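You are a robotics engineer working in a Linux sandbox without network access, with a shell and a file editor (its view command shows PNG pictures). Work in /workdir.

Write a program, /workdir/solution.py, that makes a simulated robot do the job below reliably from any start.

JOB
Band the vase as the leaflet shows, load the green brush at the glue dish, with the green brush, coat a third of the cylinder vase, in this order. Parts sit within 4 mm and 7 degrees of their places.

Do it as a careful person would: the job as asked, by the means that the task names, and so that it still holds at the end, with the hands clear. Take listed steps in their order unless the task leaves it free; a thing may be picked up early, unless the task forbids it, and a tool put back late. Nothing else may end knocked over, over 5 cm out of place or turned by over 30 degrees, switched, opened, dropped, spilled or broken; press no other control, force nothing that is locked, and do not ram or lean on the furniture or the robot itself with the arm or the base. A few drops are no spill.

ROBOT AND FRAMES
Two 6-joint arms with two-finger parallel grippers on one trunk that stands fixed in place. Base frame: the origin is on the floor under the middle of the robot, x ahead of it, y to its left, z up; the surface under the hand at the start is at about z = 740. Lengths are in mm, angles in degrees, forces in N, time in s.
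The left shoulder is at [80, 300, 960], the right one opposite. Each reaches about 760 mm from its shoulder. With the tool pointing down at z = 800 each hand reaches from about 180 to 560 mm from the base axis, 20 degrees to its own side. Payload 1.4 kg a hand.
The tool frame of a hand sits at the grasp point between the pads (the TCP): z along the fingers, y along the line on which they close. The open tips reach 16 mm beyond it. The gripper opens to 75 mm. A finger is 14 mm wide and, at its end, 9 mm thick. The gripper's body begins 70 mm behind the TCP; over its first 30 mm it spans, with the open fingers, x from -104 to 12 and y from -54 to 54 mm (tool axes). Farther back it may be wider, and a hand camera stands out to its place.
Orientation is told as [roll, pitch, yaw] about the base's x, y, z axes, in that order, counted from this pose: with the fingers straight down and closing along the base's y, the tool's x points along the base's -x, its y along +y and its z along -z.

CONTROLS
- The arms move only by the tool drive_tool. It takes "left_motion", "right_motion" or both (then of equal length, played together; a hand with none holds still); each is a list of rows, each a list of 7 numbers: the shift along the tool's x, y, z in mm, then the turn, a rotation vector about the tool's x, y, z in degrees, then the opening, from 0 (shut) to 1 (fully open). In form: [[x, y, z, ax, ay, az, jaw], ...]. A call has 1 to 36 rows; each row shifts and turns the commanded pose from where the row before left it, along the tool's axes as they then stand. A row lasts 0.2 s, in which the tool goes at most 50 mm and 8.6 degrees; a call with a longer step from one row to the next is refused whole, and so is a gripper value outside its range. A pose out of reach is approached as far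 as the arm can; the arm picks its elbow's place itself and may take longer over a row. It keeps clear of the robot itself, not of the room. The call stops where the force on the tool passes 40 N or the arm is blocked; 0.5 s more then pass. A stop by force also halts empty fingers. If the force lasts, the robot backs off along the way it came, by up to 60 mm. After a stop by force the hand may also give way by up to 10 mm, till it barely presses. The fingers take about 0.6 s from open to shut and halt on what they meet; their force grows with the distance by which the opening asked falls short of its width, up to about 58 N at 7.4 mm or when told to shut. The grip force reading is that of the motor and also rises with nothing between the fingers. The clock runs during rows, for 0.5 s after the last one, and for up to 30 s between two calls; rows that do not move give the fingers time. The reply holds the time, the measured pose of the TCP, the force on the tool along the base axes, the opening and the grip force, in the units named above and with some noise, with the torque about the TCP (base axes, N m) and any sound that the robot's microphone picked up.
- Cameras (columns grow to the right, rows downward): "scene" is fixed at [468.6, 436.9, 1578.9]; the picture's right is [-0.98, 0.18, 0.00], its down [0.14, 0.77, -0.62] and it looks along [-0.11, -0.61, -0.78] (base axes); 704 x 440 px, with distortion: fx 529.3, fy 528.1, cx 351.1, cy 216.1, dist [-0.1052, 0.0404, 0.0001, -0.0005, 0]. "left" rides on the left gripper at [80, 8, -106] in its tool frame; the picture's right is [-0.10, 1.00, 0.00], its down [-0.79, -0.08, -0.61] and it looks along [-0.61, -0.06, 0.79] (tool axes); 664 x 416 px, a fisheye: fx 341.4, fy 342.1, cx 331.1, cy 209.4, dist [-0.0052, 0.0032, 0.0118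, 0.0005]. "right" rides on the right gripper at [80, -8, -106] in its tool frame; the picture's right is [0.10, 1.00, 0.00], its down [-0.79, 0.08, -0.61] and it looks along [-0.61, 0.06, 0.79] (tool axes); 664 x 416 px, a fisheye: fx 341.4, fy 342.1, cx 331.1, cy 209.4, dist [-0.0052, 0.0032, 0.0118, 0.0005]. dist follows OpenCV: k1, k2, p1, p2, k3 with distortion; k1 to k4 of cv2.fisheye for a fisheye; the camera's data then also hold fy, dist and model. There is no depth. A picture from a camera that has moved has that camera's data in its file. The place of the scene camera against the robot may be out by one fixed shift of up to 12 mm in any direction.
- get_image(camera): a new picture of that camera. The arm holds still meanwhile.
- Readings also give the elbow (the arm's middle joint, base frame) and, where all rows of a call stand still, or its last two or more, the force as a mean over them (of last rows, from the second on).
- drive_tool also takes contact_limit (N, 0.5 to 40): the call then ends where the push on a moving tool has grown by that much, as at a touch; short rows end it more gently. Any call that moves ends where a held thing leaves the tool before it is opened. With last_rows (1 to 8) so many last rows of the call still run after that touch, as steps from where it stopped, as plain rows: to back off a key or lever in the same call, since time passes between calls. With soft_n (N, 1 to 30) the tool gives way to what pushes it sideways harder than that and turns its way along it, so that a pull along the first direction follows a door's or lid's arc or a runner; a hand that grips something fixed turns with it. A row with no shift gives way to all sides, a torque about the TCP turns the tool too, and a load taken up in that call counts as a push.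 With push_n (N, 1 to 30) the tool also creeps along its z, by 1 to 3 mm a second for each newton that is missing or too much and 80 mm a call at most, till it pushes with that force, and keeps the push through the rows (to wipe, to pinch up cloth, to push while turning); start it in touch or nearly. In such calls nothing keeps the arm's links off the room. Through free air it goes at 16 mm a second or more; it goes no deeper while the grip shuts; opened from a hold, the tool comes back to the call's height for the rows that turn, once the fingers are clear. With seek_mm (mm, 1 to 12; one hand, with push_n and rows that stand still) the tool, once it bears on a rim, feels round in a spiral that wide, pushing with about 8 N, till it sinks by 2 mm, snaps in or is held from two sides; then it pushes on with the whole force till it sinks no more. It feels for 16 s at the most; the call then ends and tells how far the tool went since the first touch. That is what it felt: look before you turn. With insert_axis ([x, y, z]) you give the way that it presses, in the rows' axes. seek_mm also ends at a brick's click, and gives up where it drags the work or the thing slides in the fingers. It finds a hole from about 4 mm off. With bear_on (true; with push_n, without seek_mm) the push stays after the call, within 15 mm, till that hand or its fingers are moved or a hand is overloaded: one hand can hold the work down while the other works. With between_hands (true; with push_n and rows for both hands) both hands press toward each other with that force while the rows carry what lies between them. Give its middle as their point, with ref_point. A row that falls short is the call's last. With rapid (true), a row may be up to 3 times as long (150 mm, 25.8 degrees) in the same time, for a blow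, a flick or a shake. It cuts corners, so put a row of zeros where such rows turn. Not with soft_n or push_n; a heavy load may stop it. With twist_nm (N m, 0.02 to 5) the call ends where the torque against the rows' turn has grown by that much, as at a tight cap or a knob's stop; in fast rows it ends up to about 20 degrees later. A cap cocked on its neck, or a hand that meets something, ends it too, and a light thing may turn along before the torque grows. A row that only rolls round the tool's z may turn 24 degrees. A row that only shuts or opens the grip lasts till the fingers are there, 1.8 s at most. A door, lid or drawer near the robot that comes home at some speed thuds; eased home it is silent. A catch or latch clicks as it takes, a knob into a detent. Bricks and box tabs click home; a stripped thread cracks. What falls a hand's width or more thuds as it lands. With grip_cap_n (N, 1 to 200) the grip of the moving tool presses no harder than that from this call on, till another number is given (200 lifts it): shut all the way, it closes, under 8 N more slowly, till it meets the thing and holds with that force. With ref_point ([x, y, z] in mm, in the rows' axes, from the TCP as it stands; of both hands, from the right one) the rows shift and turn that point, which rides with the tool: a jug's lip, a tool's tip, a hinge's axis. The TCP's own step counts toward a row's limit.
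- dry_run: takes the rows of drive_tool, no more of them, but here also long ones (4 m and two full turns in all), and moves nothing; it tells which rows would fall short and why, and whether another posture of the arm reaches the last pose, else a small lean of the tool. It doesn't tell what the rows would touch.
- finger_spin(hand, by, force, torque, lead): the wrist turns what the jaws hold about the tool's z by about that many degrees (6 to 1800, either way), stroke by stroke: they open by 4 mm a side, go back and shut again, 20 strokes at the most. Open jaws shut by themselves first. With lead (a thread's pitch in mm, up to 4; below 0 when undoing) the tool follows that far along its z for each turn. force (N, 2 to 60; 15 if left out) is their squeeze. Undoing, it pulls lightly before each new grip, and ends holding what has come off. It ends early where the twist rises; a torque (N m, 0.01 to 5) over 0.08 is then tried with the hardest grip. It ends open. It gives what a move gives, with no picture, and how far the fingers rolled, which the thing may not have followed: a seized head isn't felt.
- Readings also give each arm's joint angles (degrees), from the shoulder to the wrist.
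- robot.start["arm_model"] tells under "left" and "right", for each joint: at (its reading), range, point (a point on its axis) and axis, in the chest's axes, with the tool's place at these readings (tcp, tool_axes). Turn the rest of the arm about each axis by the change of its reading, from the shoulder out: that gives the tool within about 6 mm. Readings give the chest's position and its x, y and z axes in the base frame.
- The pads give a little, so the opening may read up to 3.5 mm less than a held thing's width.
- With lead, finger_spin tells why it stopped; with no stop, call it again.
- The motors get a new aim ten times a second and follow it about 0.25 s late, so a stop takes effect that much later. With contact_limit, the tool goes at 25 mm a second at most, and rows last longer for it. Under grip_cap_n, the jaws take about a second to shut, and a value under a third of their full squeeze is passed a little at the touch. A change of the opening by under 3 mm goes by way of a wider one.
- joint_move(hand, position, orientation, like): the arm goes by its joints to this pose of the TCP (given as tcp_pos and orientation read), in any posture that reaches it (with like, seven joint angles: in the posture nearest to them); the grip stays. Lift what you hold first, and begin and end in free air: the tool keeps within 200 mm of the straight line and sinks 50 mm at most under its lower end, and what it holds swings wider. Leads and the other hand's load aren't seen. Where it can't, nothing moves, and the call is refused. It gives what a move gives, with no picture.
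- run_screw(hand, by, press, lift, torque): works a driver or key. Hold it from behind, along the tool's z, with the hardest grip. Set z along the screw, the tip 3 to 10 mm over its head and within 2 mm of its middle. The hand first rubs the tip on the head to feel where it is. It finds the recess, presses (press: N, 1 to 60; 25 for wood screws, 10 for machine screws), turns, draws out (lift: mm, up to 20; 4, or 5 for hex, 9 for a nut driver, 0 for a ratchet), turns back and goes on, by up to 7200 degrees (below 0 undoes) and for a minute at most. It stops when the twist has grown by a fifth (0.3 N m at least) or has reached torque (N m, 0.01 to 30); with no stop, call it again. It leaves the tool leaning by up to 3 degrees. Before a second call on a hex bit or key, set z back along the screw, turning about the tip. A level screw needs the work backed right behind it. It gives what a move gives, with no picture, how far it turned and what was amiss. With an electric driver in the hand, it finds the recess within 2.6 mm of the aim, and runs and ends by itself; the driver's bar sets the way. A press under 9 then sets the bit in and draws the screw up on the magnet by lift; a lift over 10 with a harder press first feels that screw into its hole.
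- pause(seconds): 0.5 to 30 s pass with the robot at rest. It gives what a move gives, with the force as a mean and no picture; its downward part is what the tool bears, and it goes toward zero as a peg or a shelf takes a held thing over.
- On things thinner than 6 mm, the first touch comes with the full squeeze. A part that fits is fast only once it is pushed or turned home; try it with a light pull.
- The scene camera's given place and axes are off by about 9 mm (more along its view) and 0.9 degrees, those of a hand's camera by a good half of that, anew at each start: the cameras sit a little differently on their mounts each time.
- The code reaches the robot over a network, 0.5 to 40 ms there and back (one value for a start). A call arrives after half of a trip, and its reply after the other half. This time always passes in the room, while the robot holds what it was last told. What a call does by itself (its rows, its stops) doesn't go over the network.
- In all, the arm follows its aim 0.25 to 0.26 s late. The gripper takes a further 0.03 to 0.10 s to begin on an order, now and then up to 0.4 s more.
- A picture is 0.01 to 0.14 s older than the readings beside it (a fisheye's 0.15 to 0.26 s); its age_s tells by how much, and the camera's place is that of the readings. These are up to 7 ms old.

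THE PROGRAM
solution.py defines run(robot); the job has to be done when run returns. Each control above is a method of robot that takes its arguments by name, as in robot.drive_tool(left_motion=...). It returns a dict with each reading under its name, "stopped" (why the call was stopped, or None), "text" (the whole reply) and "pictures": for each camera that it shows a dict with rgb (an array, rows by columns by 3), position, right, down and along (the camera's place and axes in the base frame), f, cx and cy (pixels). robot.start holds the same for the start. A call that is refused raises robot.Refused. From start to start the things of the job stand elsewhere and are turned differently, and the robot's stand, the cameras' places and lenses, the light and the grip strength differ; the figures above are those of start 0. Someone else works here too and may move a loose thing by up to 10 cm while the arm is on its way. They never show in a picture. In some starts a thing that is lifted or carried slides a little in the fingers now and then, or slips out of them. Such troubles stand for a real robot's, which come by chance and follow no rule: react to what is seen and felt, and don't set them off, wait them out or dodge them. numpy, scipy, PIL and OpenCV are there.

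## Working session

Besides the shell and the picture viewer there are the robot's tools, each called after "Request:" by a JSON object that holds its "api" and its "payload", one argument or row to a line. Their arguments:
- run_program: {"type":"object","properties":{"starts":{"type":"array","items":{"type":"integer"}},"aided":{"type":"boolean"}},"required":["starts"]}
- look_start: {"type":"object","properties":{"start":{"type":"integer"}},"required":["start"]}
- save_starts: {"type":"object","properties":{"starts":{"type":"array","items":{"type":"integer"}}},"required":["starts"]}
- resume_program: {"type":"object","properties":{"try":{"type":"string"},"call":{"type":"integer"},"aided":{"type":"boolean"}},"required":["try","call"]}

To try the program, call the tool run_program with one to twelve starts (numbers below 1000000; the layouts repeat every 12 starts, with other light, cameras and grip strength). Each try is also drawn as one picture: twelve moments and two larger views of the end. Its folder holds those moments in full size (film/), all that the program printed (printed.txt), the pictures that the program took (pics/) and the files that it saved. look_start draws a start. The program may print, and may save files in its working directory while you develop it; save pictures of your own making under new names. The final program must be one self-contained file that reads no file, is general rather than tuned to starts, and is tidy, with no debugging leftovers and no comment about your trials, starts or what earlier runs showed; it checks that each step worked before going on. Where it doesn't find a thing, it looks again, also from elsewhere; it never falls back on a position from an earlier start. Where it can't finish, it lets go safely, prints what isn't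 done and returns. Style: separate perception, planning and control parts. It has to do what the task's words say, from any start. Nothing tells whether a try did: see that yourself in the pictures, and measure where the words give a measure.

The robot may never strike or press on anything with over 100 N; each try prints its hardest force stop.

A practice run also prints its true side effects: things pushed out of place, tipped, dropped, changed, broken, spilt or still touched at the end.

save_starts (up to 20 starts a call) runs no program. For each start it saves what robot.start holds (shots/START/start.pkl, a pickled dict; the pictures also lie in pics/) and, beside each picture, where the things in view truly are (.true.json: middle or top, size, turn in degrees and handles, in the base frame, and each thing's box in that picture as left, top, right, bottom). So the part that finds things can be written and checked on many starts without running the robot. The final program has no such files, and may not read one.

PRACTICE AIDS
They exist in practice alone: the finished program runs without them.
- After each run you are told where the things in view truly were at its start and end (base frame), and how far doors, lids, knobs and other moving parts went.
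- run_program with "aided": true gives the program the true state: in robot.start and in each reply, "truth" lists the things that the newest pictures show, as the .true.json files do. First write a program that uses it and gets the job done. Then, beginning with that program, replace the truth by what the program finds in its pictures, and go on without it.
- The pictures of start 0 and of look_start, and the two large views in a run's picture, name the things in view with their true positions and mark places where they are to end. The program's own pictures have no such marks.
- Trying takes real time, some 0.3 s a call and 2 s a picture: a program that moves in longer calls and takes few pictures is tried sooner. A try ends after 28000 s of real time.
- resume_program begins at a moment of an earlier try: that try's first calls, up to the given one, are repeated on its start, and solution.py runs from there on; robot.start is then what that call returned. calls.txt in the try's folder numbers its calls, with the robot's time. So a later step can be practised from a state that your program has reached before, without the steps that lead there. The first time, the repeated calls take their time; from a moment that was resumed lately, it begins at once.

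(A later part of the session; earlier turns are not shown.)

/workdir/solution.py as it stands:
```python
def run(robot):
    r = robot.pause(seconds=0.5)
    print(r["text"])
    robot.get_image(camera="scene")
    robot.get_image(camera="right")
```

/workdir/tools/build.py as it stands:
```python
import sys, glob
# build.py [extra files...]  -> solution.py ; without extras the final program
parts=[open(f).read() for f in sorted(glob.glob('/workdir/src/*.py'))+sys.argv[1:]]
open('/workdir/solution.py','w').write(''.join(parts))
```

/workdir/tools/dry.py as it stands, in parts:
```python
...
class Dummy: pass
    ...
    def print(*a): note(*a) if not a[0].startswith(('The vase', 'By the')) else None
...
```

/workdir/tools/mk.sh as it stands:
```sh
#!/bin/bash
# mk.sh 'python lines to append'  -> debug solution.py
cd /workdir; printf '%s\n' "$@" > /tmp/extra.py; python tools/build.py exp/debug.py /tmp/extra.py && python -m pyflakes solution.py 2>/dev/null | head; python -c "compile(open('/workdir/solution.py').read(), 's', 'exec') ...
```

View /tmp/a.png

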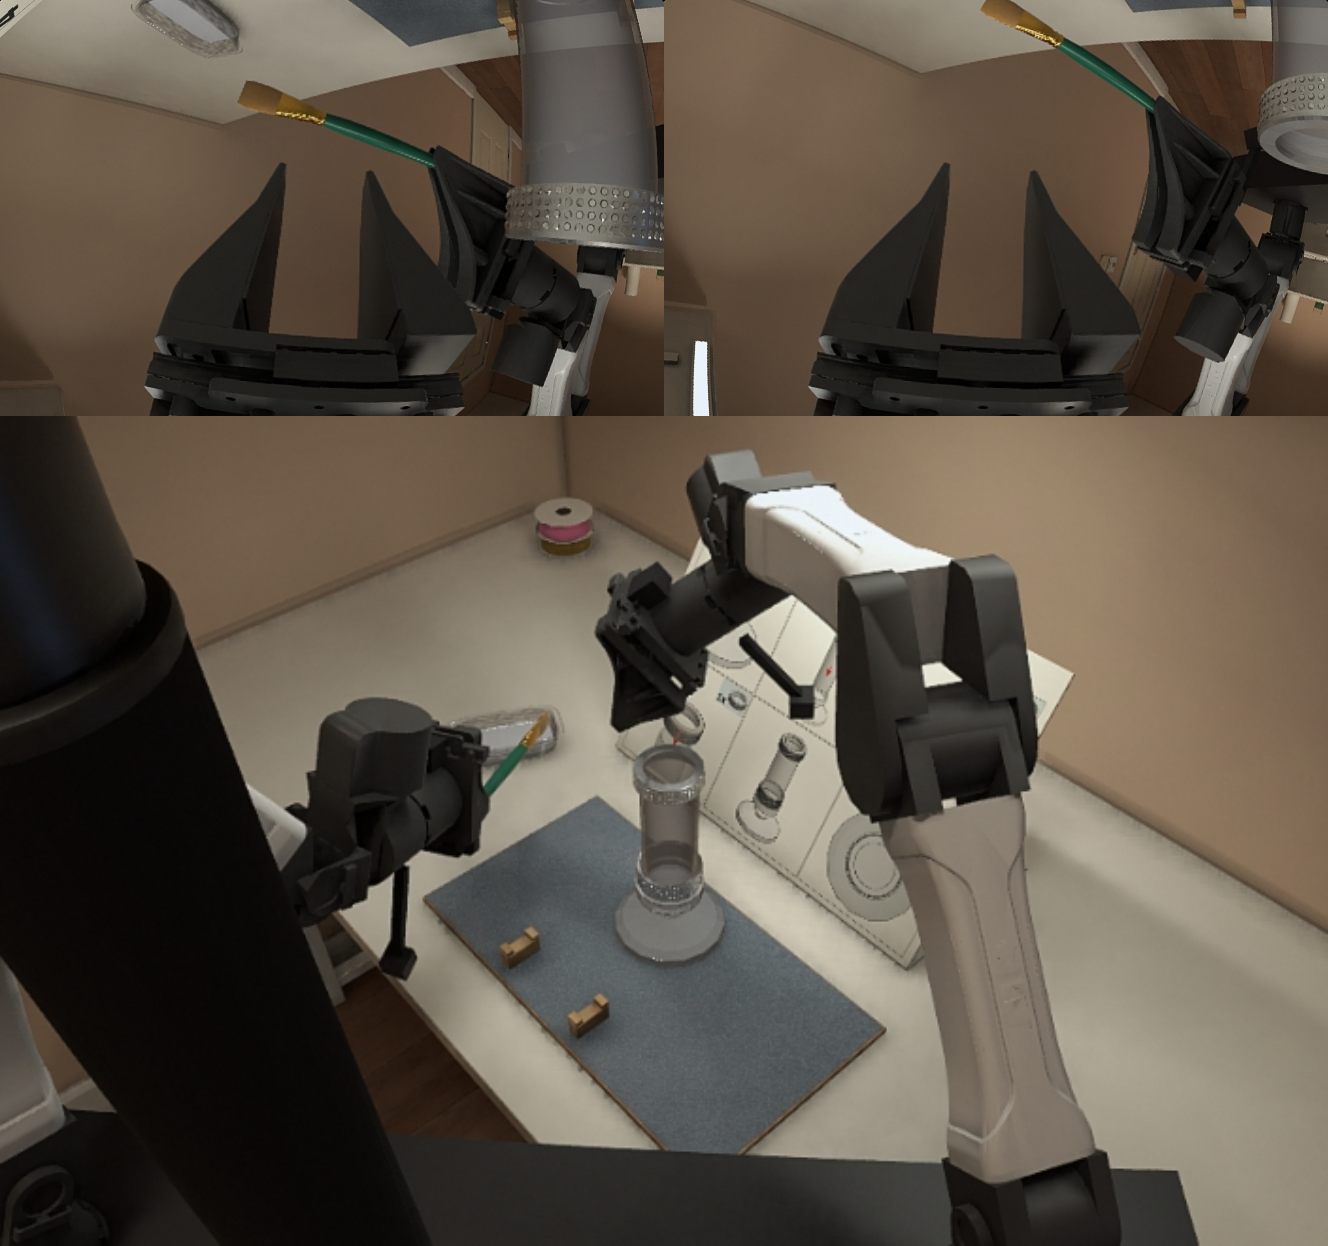

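```bash
cd /workdir; tools/mk.sh "MOST_SETBACKS=8"; python - <<'EOF'
import json, glob, numpy as np
np.set_printoptions(precision=1, suppress=True, linewidth=200)
rows=[]
for f in sorted(glob.glob('/workdir/runs/03[36]_start*/moves.jsonl')):
    calls={int(l.split()[0]):float(l.split()[1]) for l in open(f.replace('moves.jsonl','calls.txt')) if l.split()[0].isdigit()}
    for l in open(f):
        m=json.loads(l)
        if m['speed']>=200: rows.append((f[14:25],m['n'],m['hand'],np.array(m['start']),np.array(m['goal']),np.array(m['got']),m['held']))
el=np.array([r[4][2] for r in rows]); err=np.array([np.abs(r[5]-r[4]).max() for r in rows])
for lo,hi in ((20,30),(30,40),(40,50),(50,60),(60,80),(80,120),(120,170)):
    k=(el>=lo)&(el<hi); print(lo,hi,k.sum(), np.percentile(err[k],[50,90,100]) if k.any() else '')
for r,e in zip(rows,err):
    if e>2.0 or r[4][2]<42: print(r[0],r[1],r[2],r[6],r[3],r[4],r[5]-r[4])
EOF
```

```text
20 30 6 [1.2 3.5 5.6]
30 40 6 [1.2 2.6 3.3]
40 50 35 [0.8 1.7 2.3]
50 60 90 [0.7 1.8 2.9]
60 80 236 [0.6 1.  3.3]
80 120 1137 [0.5 1.  2.9]
120 170 444 [0.5 1.  8.9]
033_start60 11 left None [-54.   27.7  73.5  61.6  90.8   0.7] [-29.   52.1  37.2  80.8  90.1   0.6] [ 0.4 -0.2  0.6 -0.7 -0.3 -0. ]
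033_start61 44 right vase [ 42.1  11.4 123.7 -16.7 130.5  11.4] [ 42.3  19.3 132.  -31.5 131.2  12. ] [-0.   0.5 -0.3 -2.5  0.2 -0.4]
033_start61 86 right vase [ 42.5  11.1 122.9 -18.4 132.5  12.6] [ 17.1  19.3 131.8 -30.9  51.9 -23.1] [-0.1 -0.1  0.  -2.4  0.6  0.9]
033_start61 254 right None [ 52.1   0.2 129.9   5.   78.6 -35.4] [ -3.    0.5 104.6  79.8  91.8  -8. ] [-0.3 -0.1  2.1 -0.3 -1.1 -0.1]
033_start61 258 right None [ -3.2   0.3 106.6  79.4  90.6  -8.3] [ 41.8 -17.1 104.8  46.6  90.3  -5.2] [ 0.9 -1.9  2.4 -0.4 -0.3  0.7]
033_start61 334 right None [ -3.4  -1.1 106.3  79.6  91.1  -8. ] [ 42.2 -16.5 104.5  46.4  90.3  -5.2] [ 0.4 -1.7  2.  -0.4 -0.8  0.2]
033_start61 346 right None [ -3.6  -1.3 105.9  79.6  91.1  -8.1] [ 42.1 -16.  103.1  47.3  90.3  -5.2] [ 0.6 -1.7  2.6 -0.9 -0.7  0.6]
033_start61 488 right None [ -3.1   0.6 104.4  80.4  91.5  -8. ] [ 42.4 -16.7 104.7  46.3  90.3  -5.2] [ 0.4  0.3  2.2 -0.2 -0.2  0.3]
033_start61 511 right brush [ 49.6  37.  119.2 -56.6  82.6 -57.4] [45.6 42.9 87.2 37.7 91.3 -4.6] [-0.   1.3 -2.2  1.2  0.3 -0.3]
033_start62 42 right vase [38.2 62.  44.3 26.2 93.8  2.5] [26.5 26.9 94.6 12.4 92.9  0.9] [-0.3 -1.3 -0.9 -2.5  0.1 -0.1]
033_start62 51 right vase [26.3 25.6 93.7  9.9 93.   0.5] [25.1 24.9 98.4  8.4 84.9 -7.3] [-0.2 -1.  -1.  -2.7  0.3 -0.2]
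033_start62 60 right vase [24.9 23.9 97.5  5.8 85.1 -7.5] [ 22.7  26.2  96.4  10.5  75.9 -16. ] [-0.1 -1.  -1.2 -2.7 -0.3  0.2]
033_start62 69 right vase [ 22.6  25.2  95.2   7.7  75.6 -15.6] [ 22.6  25.7  97.2   9.6  75.7 -15.9] [-0.1 -0.5 -1.8 -2.  -0.2  0.1]
033_start62 78 right vase [ 22.6  25.1  95.4   7.5  75.3 -15.6] [ 22.6  25.9  96.8  10.   75.8 -15.9] [-0.1 -0.7 -1.4 -2.4 -0.2  0.2]
033_start62 87 right vase [ 22.6  25.1  95.5   7.4  75.4 -15.6] [ 19.1  13.2 132.2 -14.   87.6  -4.2] [-0.1 -4.6 -2.7 -8.9 -1.5  1.4]
033_start64 71 right vase [  7.4   3.7 113.9  27.8  88.1  -1.3] [  7.    5.3 113.1  32.5  83.8 -11.3] [ 0.2 -0.3 -0.5 -2.6 -0.6  0.4]
033_start64 285 right None [ 45.7  15.6 114.9  41.9  88.5 -11.9] [ -3.3  -4.4 108.4  74.7  90.2  -3.5] [-0.   0.6 -1.1  1.   2.4  0.4]
033_start66 312 left brush [-49.8 -19.3 115.2  30.   78.3  -9.3] [-11.1  59.8  36.2  67.9 156.3  67.5] [ 0.   0.3 -1.   0.7 -0.7 -0.4]
033_start66 333 left brush [-49.7 -17.5 112.2  32.6  79.   -9.7] [ -2.2  58.8  40.   50.  111.4  33.3] [ 0.3 -0.1 -0.7  0.6  0.2  0.3]
033_start68 11 left None [-44.7  30.4  71.6  60.6  90.6  -0. ] [-21.3  48.5  38.1  75.4  90.    0. ] [ 0.1 -0.1 -0.5  0.1 -0.4 -0.3]
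033_start68 191 right None [ -3.6  -0.7 105.9  79.8  90.8  -0.8] [ 41.8 -16.8 104.   47.1  89.3   2.4] [-0.6 -0.5 -0.3  0.6 -2.   0. ]
033_start68 250 right None [ -3.7  -0.7 105.9  79.9  90.8  -0.6] [ 42.3 -17.2 105.7  45.9  89.3   2.4] [-0.7 -0.1 -0.1  0.2 -2.   0. ]
033_start68 358 right None [ -4.   -1.  106.4  79.6  90.6  -0.8] [ 42.  -16.7 104.6  46.5  89.3   2.4] [-0.9 -0.8  0.5 -0.1 -2.  -0.3]
033_start69 241 left None [-35.   -1.8 117.5   5.8  81.3   0.4] [-31.3  41.6  61.4  70.8  89.5   4.5] [ 0.1 -2.   3.3 -0.1  0.3 -0.5]
033_start69 244 left None [-31.4  39.6  64.7  70.6  89.6   3.7] [  4.3  -0.6 105.5  79.4  89.2   7.6] [ 0.7 -2.1  1.2  2.1 -1.1  0.3]
033_start70 279 left None [-22.9 -11.7 113.6  32.1 106.9  27.1] [-28.7  20.3  92.5  59.7  90.4   1. ] [ 0.6 -0.7  1.8 -0.2  0.2 -2.2]
033_start70 282 left None [-28.   19.6  94.2  59.4  90.6  -1.1] [  4.3   0.3 104.1  78.1  89.4   3. ] [ 0.7 -1.9  2.8  0.1  0.  -1.6]
036_start73 143 right None [ -2.8   0.3 105.   80.2  92.1  -7. ] [ 19.7  63.7  25.   71.6  46.5 -61.6] [ 0.2  3.7 -5.6  3.   0.4  0. ]
036_start73 174 right None [ -3.   -0.1 105.2  79.9  91.8  -7.4] [ 38.3  70.3  31.8  41.5 103.    8.9] [ 0.2  0.7 -1.9  0.1 -0.1 -0.1]
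036_start73 190 left brush [  3.   -3.2 106.9  75.8  87.5   2.6] [ -2.7  31.9  87.5  46.7 159.2  78. ] [-0.1  0.6 -1.5  2.2 -0.9  1.9]
036_start73 196 left brush [ -2.   37.6  96.3  33.9 157.9  80.7] [ -0.8  26.9  94.9  43.1 158.2  67.4] [ 0.2  0.1 -1.4  2.9 -0.2  1.9]
036_start73 202 left brush [ -1.1  34.6 102.2  28.9 157.7  67.9] [ -3.4   4.6 129.7  -0.7 150.   41.4] [ 0.1 -0.2 -0.7  3.   0.2  1.7]
036_start73 254 left brush [-54.5   3.1 124.9   1.9  84.5  -4.2] [ -9.1  50.9  54.9  38.1 103.5  21.1] [-0.1  1.7 -2.4  1.3 -1.8  0.8]
036_start73 267 left brush [-54.8   3.5 124.    2.   83.9  -3.8] [ -9.4  53.   51.8  38.3 103.2  20.8] [-0.2  1.6 -2.2  0.9 -1.7  0.1]
036_start73 276 right None [ -3.1   0.2 105.   79.8  91.6  -7.5] [ 19.7  62.4  27.6  70.1  46.5 -61.6] [ 0.1 -0.   1.4 -0.8  0.3 -0.2]
036_start73 295 left brush [-55.8   3.2 145.7 -33.4  82.2  -2.7] [ -5.2  31.6  72.5  78.5 146.3 109.2] [-0.3  1.3 -2.6  1.1 -2.2  0.5]
036_start73 307 left brush [ -5.6  26.4  99.3  50.4 145.9 103.9] [ -3.1   8.4 118.7  31.9 155.5  71.2] [-0.   1.2 -2.   2.  -1.7  2. ]
036_start73 361 left brush [-57.4   3.2 144.3 -30.7  79.1   0.7] [-10.1  53.5  50.9  38.9 101.1  25.8] [-0.1  2.3 -2.9  1.9 -1.2  0.4]
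036_start73 374 left brush [-57.7   3.2 145.2 -31.5  78.7   1.2] [ -9.9  52.1  57.6  29.7 102.4  25.7] [-0.1  2.1 -2.3  1.  -1.1  0.7]
036_start73 387 left brush [-57.4   3.9 143.5 -30.5  79.4   0.7] [ -4.4  44.8  62.2  71.4 154.5  87.8] [-0.4  2.3 -3.   1.8 -2.1  0.8]
036_start73 393 left brush [ -4.9  49.3  73.3  56.2 154.3  88.5] [ -3.1  31.   86.3  50.1 154.8  82.9] [-0.2  1.5 -2.4  0.9 -0.5  1. ]
036_start73 400 left brush [ -2.4  39.2  92.4  38.2 153.9  85.7] [ -2.2  14.  112.8  21.7 152.   53.9] [-0.1  1.2 -2.2  1.5 -1.9  1.5]
036_start73 463 left None [-30.1  16.9 140.5 -37.1 130.3 -23. ] [  3.2  -3.6 107.6  75.4  88.3   2.8] [-0.5  1.1 -1.6  0.  -2.  -0.1]
036_start78 207 right None [ -5.   -2.  107.3  76.9  86.7  -2.8] [ 15.3  59.5  30.8  54.5  49.8 -37.1] [ 0.2  0.3 -1.4 -0.7  0.1  0. ]
036_start78 409 left brush [ -1.2  55.1  47.   45.2 111.   85.6] [ -2.5  54.2  48.7  45.3 109.   39.8] [-0.2 -1.2  2.3 -0.1 -0.5  0.2]
036_start78 537 right brush [ 27.7  62.7  50.3  50.6  81.8 -11.9] [36.9 73.2 25.  72.6 86.5  0. ] [0.5 0.2 0.  0.2 0.  0.1]
036_start81 12 left None [-39.3  25.4  77.5  59.9  90.8   0.6] [-16.1  46.9  38.9  76.2  90.3   0.8] [ 0.2  1.5 -3.3  1.7 -0.3 -0. ]
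036_start81 216 right None [ -4.3  -4.8 108.6  73.6  89.2  -4.3] [ 19.8  55.8  42.2  41.   53.1 -36.8] [ 0.1  0.8 -2.   0.7  0.2 -0.5]
036_start83 142 right None [ -5.   -2.4 106.2  75.4  88.8  -2. ] [ 18.5  65.6  28.4  54.6  35.9 -50.8] [ 0.2  0.2 -1.1 -0.2  0.4 -0.3]
036_start83 224 right None [ -4.9  -2.3 106.3  75.   88.7  -1.7] [ 18.6  64.6  29.9  53.9  35.8 -50.5] [ 0.1  0.   1.4 -1.4  0.3 -0.1]
036_start83 291 right None [ -4.8  -2.6 106.3  74.9  89.   -1.7] [ 18.6  64.9  29.5  54.   35.9 -50.4] [ 0.2 -0.1 -0.1 -0.5  0.3 -0.3]
```

```bash
cd /workdir; wc -l src/*; ls runs | tail -30; ls tools
```

```text
    17 src/00_head.py
   105 src/10_geometry.py
    28 src/12_solids.py
   153 src/20_body.py
   273 src/30_view.py
   258 src/35_shapes.py
   157 src/36_search.py
   137 src/40_calibration.py
   219 src/45_scene.py
   121 src/50_room.py
    48 src/52_plans.py
   159 src/54_grasps.py
   243 src/56_brushwork.py
   152 src/60_control.py
   159 src/65_hands.py
   210 src/70_assembly.py
   221 src/80_coating.py
   109 src/90_run.py
  2769 total
030_start57
031_start57
032_start57
033_start60
033_start61
033_start62
033_start63
033_start64
033_start65
033_start66
033_start67
033_start68
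033_start69
033_start70
033_start71
034_start66
035_start0
036_start72
036_start73
036_start74
036_start75
036_start76
036_start77
036_start78
036_start79
036_start80
036_start81
036_start82
036_start83
037_start73
build.py
crop.py
dev.py
dry.py
dry_moved.py
edit.py
fake.py
grid.py
grips.py
lg.sh
mk.sh
plot.py
sheet.py
show.py
smoke.py
t_hand.py
t_seat.py
t_side.py
```

```bash
cd /workdir; cat src/00_head.py src/10_geometry.py src/12_solids.py src/20_body.py
```

```text
"""Band the vase as the leaflet shows, load the green brush with glue and coat a third of the vase.

Parts of this file: geometry, the robot's body, perception, planning, control, and the job.
Lengths are in mm and angles in degrees; a pose is a 4 x 4 matrix in the base frame.
"""
import contextlib
import copy
import itertools
import math
from dataclasses import dataclass, field, replace
from typing import Callable

import cv2
import numpy as np
from scipy.ndimage import maximum_filter
from scipy.spatial.transform import Rotation


# ======================================================================================
# Geometry
# ======================================================================================

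X, Y, Z = np.eye(3)
RAD = math.pi / 180


def unit(v):
    v = np.asarray(v, float)
    return v / np.maximum(np.linalg.norm(v, axis=-1, keepdims=True), 1e-9)


def dot(a, b):
    return np.einsum("...k,...k", a, b)


def length(v):
    return float(np.linalg.norm(v))


def turn(vector):
    """Rotation matrix of a rotation vector."""
    return cv2.Rodrigues(np.asarray(vector, float) * RAD)[0]


def turn_vector(rotation):
    return Rotation.from_matrix(rotation).as_rotvec(degrees=True)


def turn_between(a, b):
    """Rotation vector of the shortest turn that takes direction a to direction b."""
    return unit(np.cross(a, b)) * angle_between(a, b)


def angle_between(a, b):
    return math.degrees(math.atan2(length(np.cross(a, b)), float(np.dot(a, b))))


def heading(v):
    return math.degrees(math.atan2(v[1], v[0]))


def direction(yaw):
    return np.array([math.cos(yaw * RAD), math.sin(yaw * RAD), 0.0])


def wrap(angle):
    return (angle + 180) % 360 - 180


def pose(rotation=np.eye(3), position=(0, 0, 0)):
    matrix = np.eye(4)
    matrix[:3, :3] = rotation
    matrix[:3, 3] = position
    return matrix


def flat_pose(x, y, z, yaw=0.0):
    return pose(turn(yaw * Z), (x, y, z))


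def inverse(frame):
    return pose(frame[:3, :3].T, -frame[:3, :3].T @ frame[:3, 3])


def carry(frame, points):
    """Points given in a frame, in the frame's parent."""
    return np.asarray(points, float) @ frame[:3, :3].T + frame[:3, 3]


def local(frame, points):
    """Points given in a frame's parent, in the frame."""
    return (np.asarray(points, float) - frame[:3, 3]) @ frame[:3, :3]


def shifted(frame, shift):
    return pose(frame[:3, :3], frame[:3, 3] + shift)


def nudged(frame, step):
    """A frame shifted by step[:3] and turned about its own origin by step[3:], in parent axes."""
    return pose(turn(step[3:]) @ frame[:3, :3], frame[:3, 3] + step[:3])


def difference(frame, origin):
    """The step that nudges origin to frame."""
    return np.r_[frame[:3, 3] - origin[:3, 3], turn_vector(frame[:3, :3] @ origin[:3, :3].T)]


def transport(source, target):
    """Matrix that restates a small rigid step about one point as a step about another."""
    matrix = np.eye(6)
    matrix[:3, 3:] = np.cross(np.eye(3), np.asarray(target) - source).T * RAD
    return matrix


def blend(a, b, share):
    return nudged(a, difference(b, a) * share)


def tilt_of(frame):
    return angle_between(frame[:3, 2], Z)

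@dataclass
class Solid:
    """A box, or a cylinder about z with the radius half[0], centred on its frame."""
    frame: np.ndarray
    half: np.ndarray
    round: bool = False
    opaque: bool = True

    def distance(self, points):
        p = np.abs(local(self.frame, points))
        if self.round:
            p = np.stack([np.hypot(p[..., 0], p[..., 1]), np.zeros(p.shape[:-1]), p[..., 2]], -1)
        beyond = p - self.half
        outside = np.maximum(beyond, 0)
        return np.sqrt(dot(outside, outside)) + np.minimum(beyond.max(-1), 0)

    def at(self, frame):
        return replace(self, frame=frame @ self.frame)


def block(low, high):
    return Solid(pose(position=np.add(low, high) / 2), np.subtract(high, low) / 2)


def drum(radius, bottom, top):
    return Solid(pose(position=(bottom + top) / 2 * Z), np.array([radius, radius, (top - bottom) / 2]), True)



# ======================================================================================
# The robot's body
# ======================================================================================

HANDS = ("left", "right")
SIDE = {"left": 1, "right": -1}
OTHER = {"left": "right", "right": "left"}
FULL_OPENING = 75.0
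FINGERS_DOWN = np.diag([-1.0, 1.0, -1.0])

UPPER_ARM, FOREARM, WRIST_LINK = 264.0, np.array([-60.0, 0.0, 245.0]), 73.8
WRIST_TO_TCP = np.array([44.2, 0.0, 166.5])
JOINT_AXES = np.array([Z, Y, Y, Y, X, Z])
JOINT_SKEWS = np.cross(np.eye(3), JOINT_AXES[:, None])
JOINT_ZERO = np.array([0, 0, 0, 0, 90.0, 0])
JOINT_LOW = np.array([-145.0, -85.0, 22.0, -85.0, 6.0, -115.0])
JOINT_HIGH = np.array([145.0, 115.0, 170.0, 86.0, 174.0, 115.0])
LINK_MASSES = np.array([0.0, 1.0, 0.9, 0.45, 0.35, 0.55])
LINK_CENTRES = np.array([(0, 0, 0, 1), (0, 0, 132, 1), (-50, 0, 130, 1), (20, 0, 50, 1), (0, 0, 30, 1), (0, 0, 70, 1)], float)


def tool_rotation(yaw, tilt=0.0, lean=0.0):
    """Fingers down with the camera behind them as seen along `yaw`, then tilted that way and leant to its left."""
    return turn(yaw * Z) @ turn(-tilt * Y) @ turn(lean * X) @ FINGERS_DOWN


def read_pose(reply, hand):
    rotation = Rotation.from_euler("xyz", reply[hand + "_orientation"], degrees=True).as_matrix()
    return pose(rotation @ FINGERS_DOWN, reply[hand + "_tcp_pos"])


def link_frames(hand, joints):
    """Frames of the six joints and of the tool, for one posture or an array of them.

    Both arms count their angles as the right one does."""
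    angles = (np.asarray(joints) - JOINT_ZERO)[..., None, None] * RAD
    frames = np.zeros(angles.shape[:-3] + (7, 4, 4)) + np.eye(4)
    frames[..., :6, :3, :3] += np.sin(angles) * JOINT_SKEWS + (1 - np.cos(angles)) * (JOINT_SKEWS @ JOINT_SKEWS)
    frames[..., :3, 3] = [(60, 300 * SIDE[hand], 960), 20 * X, UPPER_ARM * Z, FOREARM, WRIST_LINK * Z, 0 * Z, WRIST_TO_TCP]
    for link in range(1, 7):
        frames[..., link, :, :] = frames[..., link - 1, :, :] @ frames[..., link, :, :]
    return frames


def tool_pose(hand, joints):
    return link_frames(hand, joints)[..., 6, :, :]


def solve_joints(hand, tool, slack=0.0):
    """Joint angles that give a tool pose, or None where it is out of reach."""
    wrist = carry(tool, -WRIST_TO_TCP) - (60, 300 * SIDE[hand], 960)
    swing = heading(wrist)
    rotation = turn(-swing * Z) @ tool[:3, :3]
    pitch = math.atan2(rotation[0, 2], rotation[2, 2]) % (2 * math.pi)
    out = math.hypot(wrist[0], wrist[1]) - 20 - WRIST_LINK * math.sin(pitch)
    up = wrist[2] - WRIST_LINK * math.cos(pitch)
    fore = math.hypot(FOREARM[0], FOREARM[2])
    cosine = (out ** 2 + up ** 2 - UPPER_ARM ** 2 - fore ** 2) / (2 * UPPER_ARM * fore)
    if abs(cosine) > 1:
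        return None
    bend = math.acos(cosine)
    shoulder = math.atan2(out, up) - math.atan2(fore * math.sin(bend), UPPER_ARM + fore * cosine)
    elbow = bend + math.atan2(-FOREARM[0], FOREARM[2])
    sideways = math.asin(min(max(-rotation[1, 2], -1), 1))
    roll = math.atan2(rotation[1, 0], rotation[1, 1])
    joints = np.r_[swing, np.degrees([shoulder, elbow, pitch - shoulder - elbow, sideways, roll])] + JOINT_ZERO
    return joints if np.all(joints >= JOINT_LOW - slack) and np.all(joints <= JOINT_HIGH + slack) else None


def joint_jacobian(frames, point):
    """Step of a frame at `point` on the tool per degree of each joint."""
    axes = np.einsum("jab,jb->ja", frames[:6, :3, :3], JOINT_AXES)
    return np.r_[np.cross(axes, point - frames[:6, :3, 3]).T * RAD, axes.T]


def gravity_torques(frames):
    """The arm's own weight on each joint, in N m."""
    axes = np.einsum("...jab,jb->...ja", frames[..., :6, :3, :3], JOINT_AXES)
    centres = np.einsum("...jab,jb->...ja", frames[..., :6, :3, :], LINK_CENTRES)
    moments = np.cumsum((centres * LINK_MASSES[:, None])[..., ::-1, :], axis=-2)[..., ::-1, :]
    levers = moments - frames[..., :6, :3, 3] * np.cumsum(LINK_MASSES[::-1])[::-1, None]
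    return -9.81e-3 * (axes[..., 0] * levers[..., 1] - axes[..., 1] * levers[..., 0])


def nominal_mount(hand):
    """The hand camera's pose in the tool frame."""
    side = SIDE[hand]
    axes = [[-0.0974 * side, 0.9952, 0], [-0.7871, -0.0769 * side, -0.612], [-0.6091, -0.0597 * side, 0.7908]]
    left, _, right = np.linalg.svd(np.transpose(axes))
    return pose(left @ right, (79.5, 7.75 * side, -107.1))


def box_points(xs, ys, zs):
    return np.array(list(itertools.product(xs, ys, zs)), float)


def gripper_hulls(hand, opening):
    """Convex pieces that cover the gripper as its own camera sees it, in the tool frame."""
    tip = [(7.5, 0, 15.5), (7.5, 2.2, 14.5), (-4, 0, 15.5), (-16.4, 0, 1.6)]
    waist = [(7.5, 0, -12.7), (7.5, 6.8, -12.7), (-25.5, 0, -12.7)]
    root = [(7.5, 22.5, -50.5), (7.5, 26, -68), (7.5, 0, -68), (-62, 0, -68), (-62, 26, -68)]
    hulls = [(np.array(piece) + opening / 2 * Y) * [1, side, 1] for piece in (tip + waist, waist + root) for side in (-1, 1)]
    bar = box_points((0, 7.5), SIDE[hand] * (opening / 2 + np.linspace(-36, 26, 6)), (-64, -76))
    return hulls + [bar, box_points((-100, 1), np.linspace(-50, 50, 7), (-70.5, -100))]


def ball_row(a, b, count):
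    """Balls (x, y, z, radius) evenly from one to another."""
    return np.linspace(a, b, count)


FINGER_BALLS = np.vstack([ball_row((5, 1.5, 13, 2.5), (-2, 1.5, 13, 2.5), 2), ball_row((4, 2, 5, 3.5), (-10, 2, 5, 3), 3),
                          ball_row((3, 3, -4, 4), (-16, 2, -4, 4), 3), ball_row((3, 4, -14, 5), (-22, 4, -14, 5), 3),
                          ball_row((0, 7, -28, 8), (-28, 7, -28, 8), 3), ball_row((-4, 12, -46, 12), (-42, 12, -46, 12), 3),
                          ball_row((-5, 14, -62, 13), (-70, 14, -62, 13), 4)])
PLATE_BALLS = np.c_[box_points((-90, -61, -32, -3), (-39, -13, 13, 39), [-82]), np.full(16, 16.0)]
HOUSING_BALLS = ball_row((-44, 0, -112, 34), (-44, 0, -166, 34), 3)
ARM_BALLS = {1: ball_row((0, 0, 80, 50), (0, 0, 264, 55), 5),
             2: ball_row((-55, 0, 30, 45), (-60, 0, 245, 40), 6),
             3: np.array([(-35, 0, 35, 36), (-58, 0, 74, 38)], float)}


def finger_balls(opening):
    finger = FINGER_BALLS + [0, opening / 2, 0, 0]
    return np.vstack([finger, finger * [1, -1, 1, 1]])


def palm_balls(hand):
    camera = np.vstack([ball_row((5, 0, -126, 10), (62, 6 * SIDE[hand], -114, 10), 4), (85, 8 * SIDE[hand], -112, 20)])
    return np.vstack([PLATE_BALLS, HOUSING_BALLS, camera])


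def hand_balls(hand, opening):
    """Balls that fill the gripper and its camera, in the tool frame."""
    return np.vstack([finger_balls(opening), palm_balls(hand)])


def carry_balls(frame, balls):
    return np.c_[carry(frame, balls[:, :3]), balls[:, 3]]


def backed_off(tool, distance):
    return tool @ pose(position=-distance * Z)


def body_balls(frames, on_tool):
    """The arm's balls and those on the tool in the base frame, for one posture's frames or an array of them."""
    placed = []
    for link, balls in [*ARM_BALLS.items(), (6, on_tool)]:
        centres = balls[:, :3] @ np.swapaxes(frames[..., link, :3, :3], -1, -2) + frames[..., link, None, :3, 3]
        placed.append(np.concatenate([centres, np.broadcast_to(balls[:, 3:], centres.shape[:-1] + (1,))], axis=-1))
    return np.concatenate(placed, axis=-2)
```

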